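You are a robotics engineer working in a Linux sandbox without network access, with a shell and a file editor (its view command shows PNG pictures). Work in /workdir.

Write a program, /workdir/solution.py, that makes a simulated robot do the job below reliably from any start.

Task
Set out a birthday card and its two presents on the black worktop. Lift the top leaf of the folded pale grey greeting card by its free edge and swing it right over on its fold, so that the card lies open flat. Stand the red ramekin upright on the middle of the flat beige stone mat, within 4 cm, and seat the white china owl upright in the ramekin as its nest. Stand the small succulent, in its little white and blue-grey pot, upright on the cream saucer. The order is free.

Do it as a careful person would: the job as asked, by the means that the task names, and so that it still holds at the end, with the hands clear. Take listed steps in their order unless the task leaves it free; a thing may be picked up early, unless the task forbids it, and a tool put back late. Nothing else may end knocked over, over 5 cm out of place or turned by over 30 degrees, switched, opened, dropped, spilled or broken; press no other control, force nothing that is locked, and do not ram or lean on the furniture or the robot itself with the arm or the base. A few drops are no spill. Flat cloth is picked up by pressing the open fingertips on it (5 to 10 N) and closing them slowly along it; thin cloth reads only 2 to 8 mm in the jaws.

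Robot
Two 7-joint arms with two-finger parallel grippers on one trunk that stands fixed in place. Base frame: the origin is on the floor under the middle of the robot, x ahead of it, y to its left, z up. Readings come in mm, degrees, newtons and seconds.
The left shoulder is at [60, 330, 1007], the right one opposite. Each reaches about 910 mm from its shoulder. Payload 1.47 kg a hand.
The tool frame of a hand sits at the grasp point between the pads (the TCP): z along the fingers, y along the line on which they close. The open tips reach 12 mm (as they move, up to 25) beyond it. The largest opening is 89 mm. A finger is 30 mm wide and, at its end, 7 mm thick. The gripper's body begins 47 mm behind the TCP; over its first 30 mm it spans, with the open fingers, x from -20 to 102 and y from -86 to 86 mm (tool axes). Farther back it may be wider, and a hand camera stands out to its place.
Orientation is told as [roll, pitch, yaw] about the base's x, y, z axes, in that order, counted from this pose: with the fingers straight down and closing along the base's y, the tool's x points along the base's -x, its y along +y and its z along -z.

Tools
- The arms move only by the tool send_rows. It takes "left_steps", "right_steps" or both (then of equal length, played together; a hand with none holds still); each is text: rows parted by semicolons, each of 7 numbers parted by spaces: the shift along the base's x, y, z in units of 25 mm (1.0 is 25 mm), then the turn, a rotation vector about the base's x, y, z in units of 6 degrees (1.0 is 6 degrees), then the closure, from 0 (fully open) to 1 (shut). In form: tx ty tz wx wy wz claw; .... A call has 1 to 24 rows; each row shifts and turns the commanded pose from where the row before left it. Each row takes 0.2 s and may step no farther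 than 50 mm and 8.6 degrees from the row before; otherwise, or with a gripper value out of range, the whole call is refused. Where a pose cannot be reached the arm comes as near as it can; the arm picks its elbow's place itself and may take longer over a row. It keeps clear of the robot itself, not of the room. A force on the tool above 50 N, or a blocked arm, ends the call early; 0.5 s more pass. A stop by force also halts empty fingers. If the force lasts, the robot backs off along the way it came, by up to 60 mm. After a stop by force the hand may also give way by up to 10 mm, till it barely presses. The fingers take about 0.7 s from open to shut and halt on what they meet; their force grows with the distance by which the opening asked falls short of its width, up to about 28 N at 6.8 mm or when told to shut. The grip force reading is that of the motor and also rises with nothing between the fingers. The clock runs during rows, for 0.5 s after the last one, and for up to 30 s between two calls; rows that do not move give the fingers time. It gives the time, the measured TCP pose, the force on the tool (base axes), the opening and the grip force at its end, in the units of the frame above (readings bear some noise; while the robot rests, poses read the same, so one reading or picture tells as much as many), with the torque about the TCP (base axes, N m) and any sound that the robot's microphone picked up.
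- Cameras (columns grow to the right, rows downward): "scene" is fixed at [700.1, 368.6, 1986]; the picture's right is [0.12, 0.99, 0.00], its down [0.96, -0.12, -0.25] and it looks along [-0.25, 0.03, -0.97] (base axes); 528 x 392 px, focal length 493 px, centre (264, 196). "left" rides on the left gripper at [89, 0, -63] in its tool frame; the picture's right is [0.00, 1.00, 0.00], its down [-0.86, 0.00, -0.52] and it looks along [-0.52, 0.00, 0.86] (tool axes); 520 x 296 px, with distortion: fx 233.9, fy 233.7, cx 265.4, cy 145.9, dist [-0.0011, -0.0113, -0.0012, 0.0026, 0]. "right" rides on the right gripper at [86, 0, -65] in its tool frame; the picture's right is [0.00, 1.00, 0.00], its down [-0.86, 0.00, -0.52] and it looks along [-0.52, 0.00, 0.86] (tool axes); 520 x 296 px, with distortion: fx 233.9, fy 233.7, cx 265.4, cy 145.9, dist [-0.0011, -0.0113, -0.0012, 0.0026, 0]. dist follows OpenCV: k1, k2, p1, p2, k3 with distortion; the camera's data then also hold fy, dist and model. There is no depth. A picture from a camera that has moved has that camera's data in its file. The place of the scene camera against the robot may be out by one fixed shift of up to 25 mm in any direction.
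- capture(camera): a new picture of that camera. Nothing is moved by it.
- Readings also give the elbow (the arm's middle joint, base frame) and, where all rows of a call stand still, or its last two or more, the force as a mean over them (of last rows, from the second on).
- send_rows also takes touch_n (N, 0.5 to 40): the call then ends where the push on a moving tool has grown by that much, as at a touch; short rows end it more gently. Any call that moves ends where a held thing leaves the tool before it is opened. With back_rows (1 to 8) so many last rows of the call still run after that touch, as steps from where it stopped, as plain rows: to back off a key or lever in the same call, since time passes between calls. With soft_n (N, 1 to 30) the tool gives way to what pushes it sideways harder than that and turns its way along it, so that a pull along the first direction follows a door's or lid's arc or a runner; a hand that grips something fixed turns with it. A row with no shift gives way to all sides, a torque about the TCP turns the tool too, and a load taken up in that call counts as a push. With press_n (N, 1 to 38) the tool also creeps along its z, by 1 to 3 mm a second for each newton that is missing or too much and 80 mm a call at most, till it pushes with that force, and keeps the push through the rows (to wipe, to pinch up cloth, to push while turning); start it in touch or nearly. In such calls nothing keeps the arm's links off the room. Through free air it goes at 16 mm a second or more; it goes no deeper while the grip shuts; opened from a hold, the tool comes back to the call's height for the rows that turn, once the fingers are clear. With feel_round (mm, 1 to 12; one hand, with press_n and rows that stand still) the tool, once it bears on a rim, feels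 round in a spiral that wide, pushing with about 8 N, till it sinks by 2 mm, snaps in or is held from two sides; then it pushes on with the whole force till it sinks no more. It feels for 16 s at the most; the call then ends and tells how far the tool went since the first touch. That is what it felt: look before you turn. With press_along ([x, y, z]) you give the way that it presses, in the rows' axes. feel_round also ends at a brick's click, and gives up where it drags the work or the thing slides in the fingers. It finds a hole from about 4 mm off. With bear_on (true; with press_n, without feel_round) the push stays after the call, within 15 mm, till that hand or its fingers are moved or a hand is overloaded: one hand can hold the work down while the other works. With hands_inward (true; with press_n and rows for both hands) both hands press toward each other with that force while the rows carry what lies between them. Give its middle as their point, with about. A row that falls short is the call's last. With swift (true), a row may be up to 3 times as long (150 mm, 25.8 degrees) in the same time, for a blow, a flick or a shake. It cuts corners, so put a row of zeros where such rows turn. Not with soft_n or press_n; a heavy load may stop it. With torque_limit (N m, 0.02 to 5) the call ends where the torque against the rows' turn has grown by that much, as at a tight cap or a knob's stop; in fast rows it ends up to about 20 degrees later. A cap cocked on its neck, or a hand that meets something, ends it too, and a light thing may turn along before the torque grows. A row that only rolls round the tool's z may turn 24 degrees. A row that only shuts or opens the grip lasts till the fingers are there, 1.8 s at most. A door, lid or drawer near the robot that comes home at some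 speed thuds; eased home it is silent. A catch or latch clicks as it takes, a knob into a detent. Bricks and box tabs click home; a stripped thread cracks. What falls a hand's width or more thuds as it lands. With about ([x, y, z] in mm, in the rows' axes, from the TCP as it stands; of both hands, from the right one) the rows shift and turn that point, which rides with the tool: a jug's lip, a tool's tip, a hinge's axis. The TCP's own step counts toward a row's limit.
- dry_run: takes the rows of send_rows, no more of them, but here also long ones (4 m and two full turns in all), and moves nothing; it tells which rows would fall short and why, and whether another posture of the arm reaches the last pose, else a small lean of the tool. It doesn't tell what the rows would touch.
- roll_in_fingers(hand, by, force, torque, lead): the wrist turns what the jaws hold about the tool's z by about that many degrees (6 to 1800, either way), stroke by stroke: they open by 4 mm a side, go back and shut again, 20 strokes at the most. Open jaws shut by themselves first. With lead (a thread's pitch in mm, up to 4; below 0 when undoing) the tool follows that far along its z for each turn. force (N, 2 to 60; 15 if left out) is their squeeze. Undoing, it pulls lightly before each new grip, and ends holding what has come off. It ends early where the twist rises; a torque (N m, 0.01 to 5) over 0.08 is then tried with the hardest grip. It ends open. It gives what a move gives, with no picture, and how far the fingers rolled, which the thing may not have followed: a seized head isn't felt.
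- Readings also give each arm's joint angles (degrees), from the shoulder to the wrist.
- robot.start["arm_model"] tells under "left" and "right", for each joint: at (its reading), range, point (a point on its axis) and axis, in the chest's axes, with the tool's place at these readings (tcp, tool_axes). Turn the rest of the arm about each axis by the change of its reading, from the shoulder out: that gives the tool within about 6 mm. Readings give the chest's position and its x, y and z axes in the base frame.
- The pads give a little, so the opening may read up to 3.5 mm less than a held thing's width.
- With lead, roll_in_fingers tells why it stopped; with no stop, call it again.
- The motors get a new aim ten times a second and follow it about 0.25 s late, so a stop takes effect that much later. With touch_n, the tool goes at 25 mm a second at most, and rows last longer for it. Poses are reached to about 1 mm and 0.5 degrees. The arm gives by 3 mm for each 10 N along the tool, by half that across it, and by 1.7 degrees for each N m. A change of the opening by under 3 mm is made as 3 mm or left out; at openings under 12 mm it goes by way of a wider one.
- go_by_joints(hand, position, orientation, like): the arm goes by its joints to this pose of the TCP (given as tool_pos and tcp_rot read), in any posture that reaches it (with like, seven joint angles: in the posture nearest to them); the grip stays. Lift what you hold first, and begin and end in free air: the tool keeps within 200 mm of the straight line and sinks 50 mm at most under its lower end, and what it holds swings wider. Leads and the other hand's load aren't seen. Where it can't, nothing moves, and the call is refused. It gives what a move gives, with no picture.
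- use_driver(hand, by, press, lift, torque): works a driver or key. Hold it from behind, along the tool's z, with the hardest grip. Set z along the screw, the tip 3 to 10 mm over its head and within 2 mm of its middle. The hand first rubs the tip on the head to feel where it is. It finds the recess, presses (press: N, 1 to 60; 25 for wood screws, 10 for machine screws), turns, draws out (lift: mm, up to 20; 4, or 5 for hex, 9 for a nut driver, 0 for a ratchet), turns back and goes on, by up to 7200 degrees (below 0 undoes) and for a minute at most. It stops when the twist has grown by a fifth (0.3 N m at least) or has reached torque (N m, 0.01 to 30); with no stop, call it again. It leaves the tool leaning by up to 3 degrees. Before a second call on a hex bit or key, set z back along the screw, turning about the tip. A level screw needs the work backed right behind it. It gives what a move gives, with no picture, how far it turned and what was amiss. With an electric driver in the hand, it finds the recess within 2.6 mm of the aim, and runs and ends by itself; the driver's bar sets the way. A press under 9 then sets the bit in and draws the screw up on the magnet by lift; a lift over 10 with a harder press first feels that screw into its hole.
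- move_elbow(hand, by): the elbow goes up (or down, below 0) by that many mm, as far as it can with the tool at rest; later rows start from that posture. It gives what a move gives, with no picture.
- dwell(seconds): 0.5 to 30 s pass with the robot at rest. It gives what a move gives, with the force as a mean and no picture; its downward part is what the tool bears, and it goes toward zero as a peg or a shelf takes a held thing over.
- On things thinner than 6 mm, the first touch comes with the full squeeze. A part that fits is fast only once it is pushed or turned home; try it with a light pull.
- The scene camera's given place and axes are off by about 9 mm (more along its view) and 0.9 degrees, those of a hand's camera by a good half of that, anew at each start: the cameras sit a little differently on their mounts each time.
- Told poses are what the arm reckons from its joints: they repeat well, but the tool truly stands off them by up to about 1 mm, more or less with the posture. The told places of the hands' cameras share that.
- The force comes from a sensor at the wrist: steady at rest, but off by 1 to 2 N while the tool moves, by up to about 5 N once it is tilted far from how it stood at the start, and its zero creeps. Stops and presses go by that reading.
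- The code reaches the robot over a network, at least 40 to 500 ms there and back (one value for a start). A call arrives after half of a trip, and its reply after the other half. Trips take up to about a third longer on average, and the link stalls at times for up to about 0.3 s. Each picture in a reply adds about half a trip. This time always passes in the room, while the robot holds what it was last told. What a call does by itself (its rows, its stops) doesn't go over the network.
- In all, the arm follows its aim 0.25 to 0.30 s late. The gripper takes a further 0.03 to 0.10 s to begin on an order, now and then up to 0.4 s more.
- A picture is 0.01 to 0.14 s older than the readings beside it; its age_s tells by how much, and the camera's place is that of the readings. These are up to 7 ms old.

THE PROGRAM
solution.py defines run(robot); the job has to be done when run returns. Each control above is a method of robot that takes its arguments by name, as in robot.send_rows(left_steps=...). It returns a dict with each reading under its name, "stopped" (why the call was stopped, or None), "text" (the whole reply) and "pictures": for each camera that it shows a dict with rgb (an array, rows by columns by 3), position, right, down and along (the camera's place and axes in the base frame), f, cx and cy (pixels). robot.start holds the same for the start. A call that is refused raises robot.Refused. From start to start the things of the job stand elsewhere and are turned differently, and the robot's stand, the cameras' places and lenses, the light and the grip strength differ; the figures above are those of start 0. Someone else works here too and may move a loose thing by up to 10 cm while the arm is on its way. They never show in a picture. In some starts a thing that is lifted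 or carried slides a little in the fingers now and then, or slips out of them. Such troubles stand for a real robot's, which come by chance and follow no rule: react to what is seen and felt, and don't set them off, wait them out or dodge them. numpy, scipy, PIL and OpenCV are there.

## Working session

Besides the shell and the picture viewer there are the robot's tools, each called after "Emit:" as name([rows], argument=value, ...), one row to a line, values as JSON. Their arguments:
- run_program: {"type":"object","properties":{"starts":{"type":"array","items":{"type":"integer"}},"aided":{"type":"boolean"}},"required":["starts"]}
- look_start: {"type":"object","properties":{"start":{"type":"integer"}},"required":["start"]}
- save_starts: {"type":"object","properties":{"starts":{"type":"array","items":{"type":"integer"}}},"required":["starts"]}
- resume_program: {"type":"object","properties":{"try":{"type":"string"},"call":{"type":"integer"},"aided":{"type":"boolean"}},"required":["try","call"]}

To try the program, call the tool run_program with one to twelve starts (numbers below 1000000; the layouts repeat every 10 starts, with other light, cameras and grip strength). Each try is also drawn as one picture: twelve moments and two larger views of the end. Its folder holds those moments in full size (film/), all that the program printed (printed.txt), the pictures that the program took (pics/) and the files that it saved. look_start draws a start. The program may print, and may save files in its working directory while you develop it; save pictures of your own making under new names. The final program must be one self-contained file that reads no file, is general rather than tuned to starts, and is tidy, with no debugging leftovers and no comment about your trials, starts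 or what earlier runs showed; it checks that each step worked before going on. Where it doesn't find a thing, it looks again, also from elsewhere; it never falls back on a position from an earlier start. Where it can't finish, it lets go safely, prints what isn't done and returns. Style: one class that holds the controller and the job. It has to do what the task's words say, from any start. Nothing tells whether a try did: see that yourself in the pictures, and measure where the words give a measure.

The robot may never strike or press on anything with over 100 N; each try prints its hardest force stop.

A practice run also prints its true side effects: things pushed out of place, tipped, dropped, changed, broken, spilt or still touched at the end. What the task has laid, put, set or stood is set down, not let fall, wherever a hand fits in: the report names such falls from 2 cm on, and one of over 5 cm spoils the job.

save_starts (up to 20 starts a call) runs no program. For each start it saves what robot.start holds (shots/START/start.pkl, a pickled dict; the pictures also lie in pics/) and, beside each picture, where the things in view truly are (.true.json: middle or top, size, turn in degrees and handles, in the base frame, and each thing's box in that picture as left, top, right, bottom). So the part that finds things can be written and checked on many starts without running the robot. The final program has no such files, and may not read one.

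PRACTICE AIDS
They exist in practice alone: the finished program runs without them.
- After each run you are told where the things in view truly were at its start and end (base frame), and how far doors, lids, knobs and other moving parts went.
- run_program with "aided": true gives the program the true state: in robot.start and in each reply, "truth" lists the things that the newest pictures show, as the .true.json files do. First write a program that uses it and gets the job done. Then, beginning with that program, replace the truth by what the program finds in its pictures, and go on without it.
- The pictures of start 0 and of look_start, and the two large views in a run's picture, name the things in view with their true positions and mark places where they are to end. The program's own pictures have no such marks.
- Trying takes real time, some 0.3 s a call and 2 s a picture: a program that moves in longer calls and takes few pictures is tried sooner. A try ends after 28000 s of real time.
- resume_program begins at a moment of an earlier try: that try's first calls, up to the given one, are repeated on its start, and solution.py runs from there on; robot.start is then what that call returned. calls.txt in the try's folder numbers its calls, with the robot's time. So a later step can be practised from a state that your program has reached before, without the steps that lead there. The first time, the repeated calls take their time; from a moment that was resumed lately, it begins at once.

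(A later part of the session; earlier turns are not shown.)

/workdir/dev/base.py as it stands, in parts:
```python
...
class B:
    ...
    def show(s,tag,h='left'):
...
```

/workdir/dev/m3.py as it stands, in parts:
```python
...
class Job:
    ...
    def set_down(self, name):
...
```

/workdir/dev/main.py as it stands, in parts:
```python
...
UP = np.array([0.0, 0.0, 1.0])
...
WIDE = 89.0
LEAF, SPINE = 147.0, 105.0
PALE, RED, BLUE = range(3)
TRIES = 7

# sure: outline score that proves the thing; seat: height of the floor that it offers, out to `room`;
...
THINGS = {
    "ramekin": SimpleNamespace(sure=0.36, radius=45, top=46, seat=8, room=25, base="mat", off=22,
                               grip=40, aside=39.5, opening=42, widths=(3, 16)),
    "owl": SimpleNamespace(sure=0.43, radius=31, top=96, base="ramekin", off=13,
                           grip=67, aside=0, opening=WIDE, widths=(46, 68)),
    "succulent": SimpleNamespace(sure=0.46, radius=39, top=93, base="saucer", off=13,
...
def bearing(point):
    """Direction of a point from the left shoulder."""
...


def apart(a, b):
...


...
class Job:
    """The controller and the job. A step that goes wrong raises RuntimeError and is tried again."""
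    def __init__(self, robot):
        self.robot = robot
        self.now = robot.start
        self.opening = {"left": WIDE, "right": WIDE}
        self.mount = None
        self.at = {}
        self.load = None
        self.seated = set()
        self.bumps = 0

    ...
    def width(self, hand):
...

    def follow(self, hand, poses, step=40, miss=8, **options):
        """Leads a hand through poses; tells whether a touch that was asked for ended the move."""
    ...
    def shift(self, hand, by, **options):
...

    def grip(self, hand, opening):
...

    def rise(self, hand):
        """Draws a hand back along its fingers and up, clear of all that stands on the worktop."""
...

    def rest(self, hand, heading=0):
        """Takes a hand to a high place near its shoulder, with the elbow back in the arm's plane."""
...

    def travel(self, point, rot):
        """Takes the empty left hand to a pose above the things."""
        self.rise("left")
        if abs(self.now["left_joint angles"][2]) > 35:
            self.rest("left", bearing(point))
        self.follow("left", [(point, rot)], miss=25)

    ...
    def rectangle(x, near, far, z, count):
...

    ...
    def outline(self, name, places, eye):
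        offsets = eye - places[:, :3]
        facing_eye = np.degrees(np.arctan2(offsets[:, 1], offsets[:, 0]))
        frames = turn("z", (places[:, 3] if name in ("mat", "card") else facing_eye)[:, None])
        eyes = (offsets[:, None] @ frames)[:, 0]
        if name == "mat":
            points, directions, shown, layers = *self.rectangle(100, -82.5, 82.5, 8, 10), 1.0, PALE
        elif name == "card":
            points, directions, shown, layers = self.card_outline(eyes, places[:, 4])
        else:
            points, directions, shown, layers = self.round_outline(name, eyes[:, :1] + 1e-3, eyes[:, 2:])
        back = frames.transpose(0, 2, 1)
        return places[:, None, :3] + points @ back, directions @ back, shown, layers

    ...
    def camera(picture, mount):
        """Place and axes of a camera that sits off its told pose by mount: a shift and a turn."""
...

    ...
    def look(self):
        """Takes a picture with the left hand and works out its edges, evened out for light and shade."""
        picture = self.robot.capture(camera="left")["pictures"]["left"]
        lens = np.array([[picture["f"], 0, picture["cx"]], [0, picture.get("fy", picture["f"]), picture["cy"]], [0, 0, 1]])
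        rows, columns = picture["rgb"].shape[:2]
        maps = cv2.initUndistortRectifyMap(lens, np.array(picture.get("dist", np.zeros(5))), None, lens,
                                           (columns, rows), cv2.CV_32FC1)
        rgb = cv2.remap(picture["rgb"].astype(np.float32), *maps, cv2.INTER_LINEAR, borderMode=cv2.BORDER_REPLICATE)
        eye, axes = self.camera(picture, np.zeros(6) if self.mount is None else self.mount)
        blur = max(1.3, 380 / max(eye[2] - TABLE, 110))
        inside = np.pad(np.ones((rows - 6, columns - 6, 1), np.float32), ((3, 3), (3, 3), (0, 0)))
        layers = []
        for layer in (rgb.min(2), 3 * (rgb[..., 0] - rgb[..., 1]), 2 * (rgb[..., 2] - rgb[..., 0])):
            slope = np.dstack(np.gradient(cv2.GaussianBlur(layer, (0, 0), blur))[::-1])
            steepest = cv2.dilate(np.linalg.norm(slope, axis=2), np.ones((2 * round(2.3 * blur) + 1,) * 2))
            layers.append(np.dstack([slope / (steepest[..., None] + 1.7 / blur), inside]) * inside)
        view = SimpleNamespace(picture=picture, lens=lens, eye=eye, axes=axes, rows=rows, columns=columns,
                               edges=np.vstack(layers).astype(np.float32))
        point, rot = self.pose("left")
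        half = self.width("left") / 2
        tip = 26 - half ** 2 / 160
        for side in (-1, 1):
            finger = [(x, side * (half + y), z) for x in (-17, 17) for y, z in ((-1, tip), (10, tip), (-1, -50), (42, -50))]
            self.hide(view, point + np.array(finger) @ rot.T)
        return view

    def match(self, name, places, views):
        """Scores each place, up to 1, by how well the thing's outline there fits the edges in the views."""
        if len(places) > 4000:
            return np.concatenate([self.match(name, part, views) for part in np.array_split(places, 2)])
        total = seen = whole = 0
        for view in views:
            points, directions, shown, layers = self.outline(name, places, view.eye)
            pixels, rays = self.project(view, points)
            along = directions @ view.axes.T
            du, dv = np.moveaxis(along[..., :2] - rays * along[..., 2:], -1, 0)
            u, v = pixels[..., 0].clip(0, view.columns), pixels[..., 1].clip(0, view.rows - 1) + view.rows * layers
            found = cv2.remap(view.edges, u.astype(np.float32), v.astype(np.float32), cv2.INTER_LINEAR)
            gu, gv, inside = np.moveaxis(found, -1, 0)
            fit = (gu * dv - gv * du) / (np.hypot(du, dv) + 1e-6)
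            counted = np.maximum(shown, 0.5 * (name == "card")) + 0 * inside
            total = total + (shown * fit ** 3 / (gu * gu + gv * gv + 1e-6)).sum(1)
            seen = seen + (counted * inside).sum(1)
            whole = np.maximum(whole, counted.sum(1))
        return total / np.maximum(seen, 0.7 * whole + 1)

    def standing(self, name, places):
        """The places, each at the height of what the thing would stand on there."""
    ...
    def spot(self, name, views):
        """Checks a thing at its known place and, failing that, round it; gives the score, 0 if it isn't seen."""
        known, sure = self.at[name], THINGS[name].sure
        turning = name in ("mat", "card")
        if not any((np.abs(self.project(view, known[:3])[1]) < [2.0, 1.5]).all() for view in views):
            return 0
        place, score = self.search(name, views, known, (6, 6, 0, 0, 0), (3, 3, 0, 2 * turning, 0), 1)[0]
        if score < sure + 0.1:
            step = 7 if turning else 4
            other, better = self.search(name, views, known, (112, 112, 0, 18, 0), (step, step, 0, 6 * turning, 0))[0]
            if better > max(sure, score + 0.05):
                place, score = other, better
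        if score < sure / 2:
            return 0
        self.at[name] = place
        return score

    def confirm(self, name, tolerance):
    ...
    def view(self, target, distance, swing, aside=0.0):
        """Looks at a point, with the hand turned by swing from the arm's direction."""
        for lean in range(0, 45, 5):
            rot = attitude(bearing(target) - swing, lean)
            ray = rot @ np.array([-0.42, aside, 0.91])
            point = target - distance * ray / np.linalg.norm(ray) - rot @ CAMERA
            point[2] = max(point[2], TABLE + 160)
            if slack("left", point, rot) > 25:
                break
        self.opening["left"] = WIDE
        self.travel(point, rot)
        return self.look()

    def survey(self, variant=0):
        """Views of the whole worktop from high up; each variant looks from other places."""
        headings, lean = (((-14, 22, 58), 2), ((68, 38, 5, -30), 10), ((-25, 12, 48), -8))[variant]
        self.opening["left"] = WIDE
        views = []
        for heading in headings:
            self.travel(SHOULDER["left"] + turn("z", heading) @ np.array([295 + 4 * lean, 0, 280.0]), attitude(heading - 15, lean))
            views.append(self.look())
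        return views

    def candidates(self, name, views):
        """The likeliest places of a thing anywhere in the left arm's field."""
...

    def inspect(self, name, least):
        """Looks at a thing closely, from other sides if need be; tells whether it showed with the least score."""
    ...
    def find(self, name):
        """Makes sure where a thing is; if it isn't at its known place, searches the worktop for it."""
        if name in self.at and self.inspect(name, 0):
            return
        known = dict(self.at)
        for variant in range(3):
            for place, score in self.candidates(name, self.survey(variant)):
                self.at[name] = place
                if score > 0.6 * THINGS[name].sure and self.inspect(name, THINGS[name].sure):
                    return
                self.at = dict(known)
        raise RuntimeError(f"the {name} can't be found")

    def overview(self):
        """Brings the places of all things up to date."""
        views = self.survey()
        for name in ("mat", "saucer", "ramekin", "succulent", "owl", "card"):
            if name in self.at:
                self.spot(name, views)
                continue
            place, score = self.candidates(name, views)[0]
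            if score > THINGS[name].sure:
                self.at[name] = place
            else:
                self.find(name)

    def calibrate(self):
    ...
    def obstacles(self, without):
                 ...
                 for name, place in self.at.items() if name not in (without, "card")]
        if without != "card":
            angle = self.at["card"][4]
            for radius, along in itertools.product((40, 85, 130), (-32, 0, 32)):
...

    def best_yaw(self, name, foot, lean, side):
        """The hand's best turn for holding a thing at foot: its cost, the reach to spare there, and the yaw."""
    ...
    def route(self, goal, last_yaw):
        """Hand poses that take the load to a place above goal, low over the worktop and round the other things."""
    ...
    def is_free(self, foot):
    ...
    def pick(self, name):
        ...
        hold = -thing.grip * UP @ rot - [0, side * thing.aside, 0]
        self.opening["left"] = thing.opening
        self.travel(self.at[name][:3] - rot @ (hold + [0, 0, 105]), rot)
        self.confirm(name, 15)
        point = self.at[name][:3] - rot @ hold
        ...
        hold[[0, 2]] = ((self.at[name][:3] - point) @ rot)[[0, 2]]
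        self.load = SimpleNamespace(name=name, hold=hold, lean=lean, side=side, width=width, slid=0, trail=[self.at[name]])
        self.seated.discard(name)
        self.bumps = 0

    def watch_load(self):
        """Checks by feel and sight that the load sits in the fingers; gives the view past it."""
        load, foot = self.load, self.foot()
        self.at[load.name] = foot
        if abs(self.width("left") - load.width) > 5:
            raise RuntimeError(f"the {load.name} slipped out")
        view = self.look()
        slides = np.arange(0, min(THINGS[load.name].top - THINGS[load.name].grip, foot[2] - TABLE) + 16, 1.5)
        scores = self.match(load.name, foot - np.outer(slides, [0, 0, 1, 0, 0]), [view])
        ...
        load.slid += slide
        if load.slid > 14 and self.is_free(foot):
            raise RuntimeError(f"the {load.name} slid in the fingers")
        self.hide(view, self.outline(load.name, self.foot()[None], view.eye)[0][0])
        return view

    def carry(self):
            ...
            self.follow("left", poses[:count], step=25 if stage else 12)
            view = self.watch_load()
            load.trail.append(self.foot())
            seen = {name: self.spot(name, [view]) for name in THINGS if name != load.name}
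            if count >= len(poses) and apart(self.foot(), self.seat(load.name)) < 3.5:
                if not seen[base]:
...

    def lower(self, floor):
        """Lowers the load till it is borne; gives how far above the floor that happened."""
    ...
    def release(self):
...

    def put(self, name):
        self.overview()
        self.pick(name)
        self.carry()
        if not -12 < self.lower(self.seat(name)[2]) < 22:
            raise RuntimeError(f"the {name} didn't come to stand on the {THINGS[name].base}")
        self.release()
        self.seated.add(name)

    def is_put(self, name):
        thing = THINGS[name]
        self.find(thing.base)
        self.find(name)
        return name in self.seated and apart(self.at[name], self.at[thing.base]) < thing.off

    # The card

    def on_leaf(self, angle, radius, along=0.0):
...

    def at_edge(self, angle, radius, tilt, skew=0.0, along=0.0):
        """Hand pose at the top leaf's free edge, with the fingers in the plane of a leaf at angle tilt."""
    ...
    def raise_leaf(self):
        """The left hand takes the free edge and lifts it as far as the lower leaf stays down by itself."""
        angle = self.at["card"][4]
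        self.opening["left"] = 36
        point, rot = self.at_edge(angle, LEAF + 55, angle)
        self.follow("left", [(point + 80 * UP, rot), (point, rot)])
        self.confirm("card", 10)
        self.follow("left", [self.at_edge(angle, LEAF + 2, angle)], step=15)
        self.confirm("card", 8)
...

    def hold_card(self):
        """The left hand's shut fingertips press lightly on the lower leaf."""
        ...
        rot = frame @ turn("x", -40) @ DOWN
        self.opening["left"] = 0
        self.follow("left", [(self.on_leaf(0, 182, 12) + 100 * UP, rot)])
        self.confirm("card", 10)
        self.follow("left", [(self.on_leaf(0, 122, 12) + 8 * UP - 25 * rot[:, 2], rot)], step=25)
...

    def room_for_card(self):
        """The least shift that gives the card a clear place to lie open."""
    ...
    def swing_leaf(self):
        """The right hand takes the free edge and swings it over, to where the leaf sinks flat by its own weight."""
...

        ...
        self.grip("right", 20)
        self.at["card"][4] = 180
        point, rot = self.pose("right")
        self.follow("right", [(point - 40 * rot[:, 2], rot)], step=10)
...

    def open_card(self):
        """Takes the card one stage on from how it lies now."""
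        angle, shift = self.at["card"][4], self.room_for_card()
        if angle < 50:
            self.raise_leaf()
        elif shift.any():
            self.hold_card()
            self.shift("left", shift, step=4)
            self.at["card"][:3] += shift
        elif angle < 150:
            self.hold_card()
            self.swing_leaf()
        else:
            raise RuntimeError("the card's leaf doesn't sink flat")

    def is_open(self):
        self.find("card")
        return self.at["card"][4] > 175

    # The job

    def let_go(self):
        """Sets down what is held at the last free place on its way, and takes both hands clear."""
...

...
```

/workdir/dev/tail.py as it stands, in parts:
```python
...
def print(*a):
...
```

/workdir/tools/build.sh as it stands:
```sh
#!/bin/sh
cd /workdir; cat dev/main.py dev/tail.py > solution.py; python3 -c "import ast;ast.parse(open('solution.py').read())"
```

```bash
cd /workdir; cp dev/main.py dev/main_v1.py; python3 - <<'EOF'
s=open('dev/main.py').read()
def rep(a,b,n=1):
    global s
    assert s.count(a)==n,(a,s.count(a))
    s=s.replace(a,b)
rep('''        self.load = None
        self.seated = set()
''','''        self.home = {}
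        self.load = None
        self.seated = set()
''')
rep('''    def travel(self, point, rot):
        """Takes the empty left hand to a pose above the things."""
        self.rise("left")
        if abs(self.now["left_joint angles"][2]) > 35:
            self.rest("left", bearing(point))
''','''    def travel(self, point, rot, opening=WIDE):
        """Takes the empty left hand to a pose above the things."""
        self.rise("left")
        if abs(self.now["left_joint angles"][2]) > 35:
            self.rest("left", bearing(point))
        self.opening["left"] = opening
''')
rep('self.rectangle(100, -82.5, 82.5, 8, 10)','self.rectangle(99, -81.5, 81.5, 8, 10)')
rep('''    def match(self, name, places, views):
        """Scores each place, up to 1, by how well the thing's outline there fits the edges in the views."""
''','''    def match(self, name, places, views, share=0.7):
        """Scores each place, up to 1, by how well the outline there fits the edges; that share of it should be in view."""
''')
rep('[self.match(name, part, views) for part','[self.match(name, part, views, share) for part')
rep('np.maximum(seen, 0.7 * whole + 1)','np.maximum(seen, share * whole + 1)')
rep('''        if score < sure / 2:
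            return 0
        self.at[name] = place
        return score
''','''        if score > 0.8 * sure:
            self.at[name] = place
        glimpse = self.match(name, place[None], views, 0.3)[0]
        return glimpse if glimpse > sure / 2 else 0
''')
rep('''        self.opening["left"] = WIDE
        self.travel(point, rot)
''','''        self.travel(point, rot)
''')
rep('''        self.opening["left"] = WIDE
        views = []
''','''        views = []
''')
rep('''        """Makes sure where a thing is; if it isn't at its known place, searches the worktop for it."""
        if name in self.at and self.inspect(name, 0):
            return
        known = dict(self.at)
        for variant in range(3):
            for place, score in self.candidates(name, self.survey(variant)):
                self.at[name] = place
                if score > 0.6 * THINGS[name].sure and self.inspect(name, THINGS[name].sure):
                    return
                self.at = dict(known)
        raise RuntimeError(f"the {name} can't be found")

    def overview(self):
        """Brings the places of all things up to date."""
        views = self.survey()
        for name in ("mat", "saucer", "ramekin", "succulent", "owl", "card"):
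            if name in self.at:
                self.spot(name, views)
                continue
            place, score = self.candidates(name, views)[0]
            if score > THINGS[name].sure:
                self.at[name] = place
            else:
                self.find(name)
''','''        """Makes sure where a thing is; if it isn't at its known place, searches the worktop for it."""
        if name in self.at and self.inspect(name, 0):
            return
        for variant in range(3):
            for place, score in self.candidates(name, self.survey(variant)):
                self.at[name] = place
                if score > 0.5 * THINGS[name].sure and self.inspect(name, THINGS[name].sure):
                    return
        del self.at[name]
        raise RuntimeError(f"the {name} can't be found")

    def overview(self):
        """Brings the places of the things up to date, and forgets those that don't show."""
        views = self.survey()
        for name in ("mat", "saucer", "ramekin", "succulent", "owl", "card"):
            if name not in self.at:
                place, score = self.candidates(name, views)[0]
                if score > THINGS[name].sure:
                    self.at[name] = place
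            elif not self.spot(name, views) and not self.inspect(name, 0):
                del self.at[name]
''')
rep('''        if without != "card":
            angle''','''        if without != "card" and "card" in self.at:
            angle''')
rep('''        self.opening["left"] = thing.opening
        self.travel(self.at[name][:3] - rot @ (hold + [0, 0, 105]), rot)
''','''        self.travel(self.at[name][:3] - rot @ (hold + [0, 0, 105]), rot, thing.opening)
''')
rep('''        self.load = SimpleNamespace(name=name, hold=hold, lean=lean, side=side, width=width, slid=0, trail=[self.at[name]])
''','''        trail = [self.home.setdefault(name, self.at[name]), self.at[name]]
        self.load = SimpleNamespace(name=name, hold=hold, lean=lean, side=side, width=width, slid=0, trail=trail)
''')
rep('''    def watch_load(self):
        """Checks by feel and sight that the load sits in the fingers; gives the view past it."""
        load, foot = self.load, self.foot()
        self.at[load.name] = foot
        if abs(self.width("left") - load.width) > 5:
            raise RuntimeError(f"the {load.name} slipped out")
        view = self.look()
''','''    def is_held(self):
        return abs(self.width("left") - self.load.width) < 5

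    def watch_load(self):
        """Sees how far the load has slid down in the fingers; gives the view past it."""
        load, foot, view = self.load, self.foot(), self.look()
''')
rep('''        if load.slid > 14 and self.is_free(foot):
            raise RuntimeError(f"the {load.name} slid in the fingers")
''','')
rep('''            view = self.watch_load()
            load.trail.append(self.foot())
            seen = {name: self.spot(name, [view]) for name in THINGS if name != load.name}
''','''            if not self.is_held():
                raise RuntimeError(f"the {load.name} slipped out")
            view = self.watch_load()
            load.trail.append(self.foot())
            if load.slid > 14 and self.is_free(self.foot()):
                raise RuntimeError(f"the {load.name} slid in the fingers")
            seen = {name: self.spot(name, [view]) for name in self.at if name != load.name}
            if base in self.seated and not self.is_put(base):
                raise RuntimeError(f"the {base} has left its place")
''')
rep('''    def put(self, name):
        self.overview()
        self.pick(name)
''','''    def put(self, name):
        """Puts a present on its base; if the ramekin has to move with the owl in it, takes the owl out first."""
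        for needed in THINGS:
            if needed in (name, THINGS[name].base) or needed not in self.at:
                self.find(needed)
        if name == "ramekin" and apart(self.at["owl"], self.at[name]) < THINGS[name].radius:
            self.pick("owl")
            return
        self.pick(name)
''')
rep('''        self.seated.add(name)

    def is_put(self, name):
        thing = THINGS[name]
        self.find(thing.base)
        self.find(name)
        return name in self.seated and apart(self.at[name], self.at[thing.base]) < thing.off
''','''        self.seated.add(name)
        self.find(name)

    def is_put(self, name):
        thing = THINGS[name]
        known = name in self.seated and name in self.at and thing.base in self.at
        return known and apart(self.at[name], self.at[thing.base]) < thing.off
''')
rep('''        self.opening["left"] = 36
        point, rot = self.at_edge(angle, LEAF + 55, angle)
        self.follow("left", [(point + 80 * UP, rot), (point, rot)])
''','''        point, rot = self.at_edge(angle, LEAF + 55, angle)
        self.travel(point + 80 * UP, rot, 36)
        self.follow("left", [(point, rot)])
''')
rep('''        self.opening["left"] = 0
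        self.follow("left", [(self.on_leaf(0, 182, 12) + 100 * UP, rot)])
''','''        self.travel(self.on_leaf(0, 182, 12) + 100 * UP, rot, 0)
''')
rep('''            self.shift("left", shift, step=4)
''','''            self.shift("left", shift, step=3, press_n=4, press_along=[0, 0, -1])
''')
rep('''    def is_open(self):
        self.find("card")
        return self.at["card"][4] > 175
''','''    def is_open(self):
        self.find("card")
        return self.at["card"][4] > 175
''')
i=s.index('    def let_go(self):')
s=s[:i]+'''    def set_down(self):
        """Sets the load down at the last free place on its way; what has slipped is let go where it is."""
        name, place = self.load.name, self.foot()
        if self.is_held():
            self.watch_load()
            places = [self.foot(), *self.load.trail[::-1]]
            place = next((p for p in places if self.is_free(p)), places[-1])
        try:
            if apart(place, self.foot()) > 5:
                yaw = self.best_yaw(name, place, self.load.lean, self.load.side)[2]
                self.follow("left", self.route(place, yaw), step=25)
        finally:
            if self.width("left") > 2:
                self.lower(self.standing(name, self.foot())[2])
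            self.release()

    def let_go(self):
        """Frees both hands and takes them clear."""
        if self.load:
            self.set_down()
        for hand in ("right", "left"):
            if self.opening[hand] == 0 and self.width(hand) > 0.15:
                self.grip(hand, 28)
            self.rest(hand)

    def attempt(self, action, *arguments):
        """Does something and tells whether it went without trouble."""
        try:
            action(*arguments)
        except (RuntimeError, self.robot.Refused) as trouble:
            print("Trouble:", trouble)
            return False
        return True

    def advance(self, steps):
        """Checks the steps in their order and works on the first that is open and has tries left."""
        if self.mount is not None:
            self.overview()
        for step in steps:
            step.done = False
            step.tries -= 1
            step.done = step.check()
            if not step.done and step.tries >= 0:
                return step.act()
            step.tries += 1

    def run(self):
        pass


def run(robot):
    Job(robot).run()
'''
open('dev/main.py','w').write(s)
EOF
```

```text
(no output)
```

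```bash
cd /workdir; python3 - <<'EOF'
s=open('dev/main.py').read()
def rep(a,b,n=1):
    global s
    assert s.count(a)==n,(a,s.count(a))
    s=s.replace(a,b)
rep("        self.mount = None\n","        self.mount = np.zeros(6)\n")
rep("self.camera(picture, np.zeros(6) if self.mount is None else self.mount)","self.camera(picture, self.mount)")
rep('''TRIES = 7
''','''TRIES = 6
GOALS = {"ramekin": "the ramekin on the mat", "owl": "the owl in the ramekin",
         "succulent": "the succulent on the saucer", "card": "the card open flat"}
''')
rep('''        if name in self.at and self.inspect(name, 0):
            return
''','''        if name in self.at and self.inspect(name, 0 if name in self.seated else THINGS[name].sure):
            return
''')
rep('''        """Brings the places of the things up to date, and forgets those that don't show."""
''','''        """Brings the places of all things up to date."""
''')
rep('''            elif not self.spot(name, views) and not self.inspect(name, 0):
                del self.at[name]
''','''            if name not in self.at or not self.spot(name, views):
                self.attempt(self.find, name)
''')
rep('''        for needed in THINGS:
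            if needed in (name, THINGS[name].base) or needed not in self.at:
                self.find(needed)
        if name == "ramekin" and apart(self.at["owl"], self.at[name]) < THINGS[name].radius:
            self.pick("owl")
            return
''','''        if name == "ramekin" and "owl" in self.seated:
            self.pick("owl")
            self.set_down()
        self.find(THINGS[name].base)
        self.find(name)
''')
rep('''        self.at["card"][4] = 180
''','')
i=s.index('    def open_card(self):'); j=s.index('    # The job')
s=s[:i]+'''    def open_card(self):
        """Takes the card on stage by stage, from how it is seen to lie."""
        for _ in range(6):
            self.find("card")
            angle, shift = self.at["card"][4], self.room_for_card()
            if self.is_done("card"):
                return
            if angle < 50:
                self.raise_leaf()
            elif shift.any():
                self.hold_card()
                self.shift("left", shift, step=3, press_n=4, press_along=[0, 0, -1])
                self.at["card"][:3] += shift
            elif angle < 150:
                self.hold_card()
                self.swing_leaf()
        raise RuntimeError("the card doesn't come to lie open flat")

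'''+s[j:]
i=s.index('    def is_put(self, name):'); j=s.index('    # The card')
s=s[:i]+s[j:]
rep("not self.is_put(base)","not self.is_done(base)")
i=s.index('    def set_down(self):'); j=s.index('    def let_go(self):')
sd=s[i:j]; s=s[:i]+s[j:]
rep('    def put(self, name):',sd+'    def put(self, name):')
i=s.index('    def advance(self, steps):')
s=s[:i]+'''    def is_done(self, name):
        if name == "card":
            return name in self.at and self.at[name][4] > 175
        thing = THINGS[name]
        known = name in self.seated and name in self.at and thing.base in self.at
        return known and apart(self.at[name], self.at[thing.base]) < thing.off

    def run(self):
        """Looks over the worktop, works on the first goal that isn't met, and so on till none is left."""
        self.attempt(self.let_go)
        for _ in range(TRIES):
            if self.attempt(self.calibrate):
                break
        tries = dict.fromkeys(GOALS, TRIES)
        while True:
            self.attempt(self.overview)
            undone = [name for name in GOALS if not self.is_done(name)]
            name = next((name for name in undone if tries[name]), None)
            if name is None:
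                break
            tries[name] -= 1
            if not (self.attempt(self.open_card) if name == "card" else self.attempt(self.put, name)):
                self.attempt(self.let_go)
        self.attempt(self.let_go)
        print("Not done: " + ", ".join(GOALS[name] for name in undone) if undone else "All done.")


def run(robot):
    Job(robot).run()
'''
open('dev/main.py','w').write(s)
t=open('dev/tail.py').read()
t=t.replace('''def run(robot):
    spy''','''ONLY = None
def run(robot):
    if ONLY:
        for k in list(GOALS):
            if k not in ONLY: del GOALS[k]
    spy''')
open('dev/tail.py','w').write(t)
EOF
sh tools/build.sh; sed -i 's/^ONLY = None/ONLY = ["card"]/' solution.py; sed -n '/def put/,/# The card/p' dev/main.py
```

```text
    def put(self, name):
        """Puts a present on its base; if the ramekin has to move with the owl in it, takes the owl out first."""
        if name == "ramekin" and "owl" in self.seated:
            self.pick("owl")
            self.set_down()
        self.find(THINGS[name].base)
        self.find(name)
        self.pick(name)
        self.carry()
        if not -12 < self.lower(self.seat(name)[2]) < 22:
            raise RuntimeError(f"the {name} didn't come to stand on the {THINGS[name].base}")
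        self.release()
        self.seated.add(name)
        self.find(name)

    # The card
```

Emit:
run_program(starts=[59], aided=true)

```text
start 59: the program ran to its end; ended at 138 s after 68 calls; force stops 0; side effects: none; picture: runs/011_start59/film.png
truly, at the start (base frame, mm): greeting card back leaf middle [400.0, 195.0, 951.0], turned to 31.9 degrees (shut 0.0, open 180.0); ramekin middle [355.0, 439.0, 933.0], turned -84.0 degrees; stone plant mat middle [294.0, 657.0, 914.0], turned -134.0 degrees; white china owl middle [613.0, 461.0, 958.0], turned 170.0 degrees; ramekin top [355.0, 439.0, 918.0], turned -84.0 degrees; small succulent middle [572.0, 194.0, 956.0], turned -89.0 degrees; saucer top [533.0, 12.0, 916.0], turned -98.0 degrees; greeting card middle [400.0, 207.0, 910.0], turned 0.0 degrees; saucer middle [533.0, 12.0, 920.0], turned -98.0 degrees; front left hob knob middle [360.0, -205.0, 862.0], turned to 0.0 degrees (shut 0.0, open -270.0)
truly, at the end (base frame, mm): greeting card back leaf middle [401.0, 58.0, 910.0], turned to 180.0 degrees (shut 0.0, open 180.0); ramekin middle [355.0, 439.0, 933.0], turned -84.0 degrees; stone plant mat middle [294.0, 657.0, 914.0], turned -134.0 degrees; white china owl middle [613.0, 461.0, 958.0], turned 170.0 degrees; ramekin top [355.0, 439.0, 918.0], turned -84.0 degrees; small succulent middle [572.0, 194.0, 956.0], turned -89.0 degrees; saucer top [533.0, 12.0, 916.0], turned -98.0 degrees; greeting card middle [401.0, 206.0, 910.0], turned 0.0 degrees; scone middle [688.0, -318.0, 985.0]; scone middle [729.0, -346.0, 1024.0]; rear right hob knob middle [360.0, -345.0, 862.0], turned to 0.0 degrees (shut 0.0, open -270.0); rear left hob knob middle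 [360.0, -275.0, 862.0], turned to 0.0 degrees (shut 0.0, open -270.0); front right hob knob middle [360.0, -415.0, 862.0], turned to 0.0 degrees (shut 0.0, open -270.0); front left hob knob middle [360.0, -205.0, 862.0], turned to 0.0 degrees (shut 0.0, open -270.0); scone middle [754.0, -424.0, 1024.0]; scone middle [732.0, -465.0, 985.0]
truly, parts that move: greeting card back leaf turns from 0 (shut) to 180 (open) degrees: 31.9 at the start, 31.8 to 180 on the way, 180 at the end; front left hob knob turns from 0 (shut) to -270 (open) degrees: 0 at the start, 0 to 0 on the way, 0 at the end; rear right hob knob turns from 0 (shut) to -270 (open) degrees: 0 at the start, 0 to 0 on the way, 0 at the end; rear left hob knob turns from 0 (shut) to -270 (open) degrees: 0 at the start, 0 to 0 on the way, 0 at the end; front right hob knob turns from 0 (shut) to -270 (open) degrees: 0 at the start, 0 to 0 on the way, 0 at the end; left unit top drawer slides from 0 (shut) to 420 (open) mm: 0 at the start, 0 to 0 on the way, 0 at the end; left unit middle drawer slides from 0 (shut) to 420 (open) mm: 0 at the start, 0 to 0 on the way, 0 at the end
All done.
```

Emit:
run_program(starts=[54], aided=true)

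```text
start 54: the program ran to its end; ended at 148 s after 79 calls; force stops 0; side effects: none; picture: runs/012_start54/film.png
truly, at the start (base frame, mm): greeting card back leaf middle [400.0, 195.0, 951.0], turned to 31.9 degrees (shut 0.0, open 180.0); ramekin middle [454.0, 468.0, 933.0], turned 129.0 degrees; stone plant mat middle [570.0, 798.0, 914.0], turned 15.0 degrees; white china owl middle [644.0, 514.0, 958.0], turned 93.0 degrees; ramekin top [454.0, 468.0, 918.0], turned 129.0 degrees; small succulent middle [537.0, 212.0, 956.0], turned -53.0 degrees; saucer top [525.0, 13.0, 916.0], turned -11.0 degrees; saucer middle [525.0, 13.0, 920.0], turned -11.0 degrees; greeting card middle [400.0, 207.0, 910.0], turned 0.0 degrees; two-tone candle jar middle [777.0, 561.0, 965.0], turned -90.0 degrees; front left hob knob middle [360.0, -205.0, 862.0], turned to 0.0 degrees (shut 0.0, open -270.0)
truly, at the end (base frame, mm): greeting card back leaf middle [389.0, 58.0, 910.0], turned to 180.0 degrees (shut 0.0, open 180.0); ramekin middle [454.0, 468.0, 933.0], turned 129.0 degrees; stone plant mat middle [570.0, 798.0, 914.0], turned 15.0 degrees; white china owl middle [644.0, 514.0, 958.0], turned 93.0 degrees; ramekin top [454.0, 468.0, 918.0], turned 129.0 degrees; small succulent middle [537.0, 212.0, 956.0], turned -53.0 degrees; saucer top [525.0, 13.0, 916.0], turned -11.0 degrees; greeting card middle [391.0, 206.0, 910.0], turned -1.0 degrees; scone middle [688.0, -318.0, 985.0]; scone middle [729.0, -346.0, 1024.0]; rear right hob knob middle [360.0, -345.0, 862.0], turned to 0.0 degrees (shut 0.0, open -270.0); rear left hob knob middle [360.0, -275.0, 862.0], turned to 0.0 degrees (shut 0.0, open -270.0); front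 right hob knob middle [360.0, -415.0, 862.0], turned to 0.0 degrees (shut 0.0, open -270.0); scone middle [728.0, -386.0, 985.0]; front left hob knob middle [360.0, -205.0, 862.0], turned to 0.0 degrees (shut 0.0, open -270.0); scone middle [754.0, -424.0, 1024.0]
truly, parts that move: greeting card back leaf turns from 0 (shut) to 180 (open) degrees: 31.9 at the start, 31.9 to 180 on the way, 180 at the end; front left hob knob turns from 0 (shut) to -270 (open) degrees: 0 at the start, 0 to 0 on the way, 0 at the end; rear right hob knob turns from 0 (shut) to -270 (open) degrees: 0 at the start, 0 to 0 on the way, 0 at the end; rear left hob knob turns from 0 (shut) to -270 (open) degrees: 0 at the start, 0 to 0 on the way, 0 at the end; front right hob knob turns from 0 (shut) to -270 (open) degrees: 0 at the start, 0 to 0 on the way, 0 at the end; left unit top drawer slides from 0 (shut) to 420 (open) mm: 0 at the start, 0 to 0 on the way, 0 at the end; left unit middle drawer slides from 0 (shut) to 420 (open) mm: 0 at the start, 0 to 0 on the way, 0 at the end
All done.
```

```bash
cd /workdir; grep "card\|!!\|pinch" runs/012_start54/dbg.txt | cut -c1-150 | tail -32
```

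```text
#12 t=63.7 view<inspect<find<open_card [ 374.6  194.4 1129.9] j3 15.1
    spot card 0.62 err [ 0.2 -0.4  0.   0.1  0.6]  0.0s
card [400.2 132.6 910.    0.1  32.5] shift [-20.   0.   0.]
#13 t=68.3 confirm<raise_leaf<open_card<attempt [ 400.1  302.  1019.1] j3 -17.4
    spot card 0.54 err [-1.8  0.8  0.  -0.8  0.6]  0.4s
#14 t=70.6 confirm<raise_leaf<open_card<attempt [399.2 259.1 990.9] j3 -13.4
    spot card 0.51 err [-2.   0.   0.  -0.9  0.6]  0.4s
    pinch left 0.3 err [-2.   0.   0.  -0.9  0.5] [-7.0, -14.0, -13.4, 139.9, 49.8, 84.2, 140.8]
#15 t=79.9 view<inspect<find<open_card [ 393.2  204.7 1130.6] j3 8.2
#16 t=82.2 view<inspect<find<open_card [ 372.9  193.8 1130.4] j3 15.1
    spot card 0.66 err [-0.3 -1.1  0.  -0.1  0.5]  0.0s
card [400.7 131.9 910.   -0.6  57. ] shift [-16.   0.   0.]
#17 t=85.0 confirm<hold_card<open_card<attempt [ 415.2  313.9 1010.2] j3 -10.4
    spot card 0.55 err [-0.5  0.6  0.  -0.1  0.5]  0.4s
#18 t=89.4 confirm<hold_card<open_card<attempt [414.  271.1 932.5] j3 -6.0
    spot card 0.54 err [0.1 0.8 0.  0.2 0.5]  0.4s
!! MOVED card [402.0, 207.0, 910.0] -1.0 -> [391.0, 207.0, 910.0] -1.0 t 92.1 tcp [398.7, 271.8, 931.9]
#19 t=97.7 view<inspect<find<open_card [ 380.1  205.7 1130.8] j3 10.0
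#20 t=100.0 view<inspect<find<open_card [ 360.1  194.8 1129.8] j3 16.3
    spot card 0.66 err [-0.9 -0.5  0.  -0.4  0.4]  0.0s
card [389.1 132.5 910.   -1.   54.2] shift [0. 0. 0.]
#21 t=103.0 confirm<hold_card<open_card<attempt [ 404.8  314.4 1010.9] j3 -9.8
    spot card 0.57 err [-1.1  1.   0.  -0.4  0.4]  0.4s
#22 t=107.5 confirm<hold_card<open_card<attempt [403.4 272.4 932.3] j3 -5.5
    spot card 0.5 err [-1.1  1.   0.  -0.4  0.5]  0.4s
    pinch right 0.3 err [ -1.1   1.    0.   -0.4 -35.8] !! BIG [47.4, 16.8, 10.4, 81.0, -2.9, 82.4, -121.6]
#23 t=135.8 view<inspect<find<open_card [ 385.1  206.7 1130.4] j3 10.4
#24 t=137.9 view<inspect<find<open_card [ 364.3  195.  1129.5] j3 16.5
    spot card 0.83 err [-0.4  0.9  0.   0.  -1.2]  0.0s
card [389.6 132.9 910.   -1.1 178.8] shift [0. 0. 0.]
    spot card 0.83 err [-0.8  1.3  0.  -0.1 -1.2]  0.1s
!! All done.
```

```bash
cd /workdir; sh tools/build.sh
```

```text
(no output)
```

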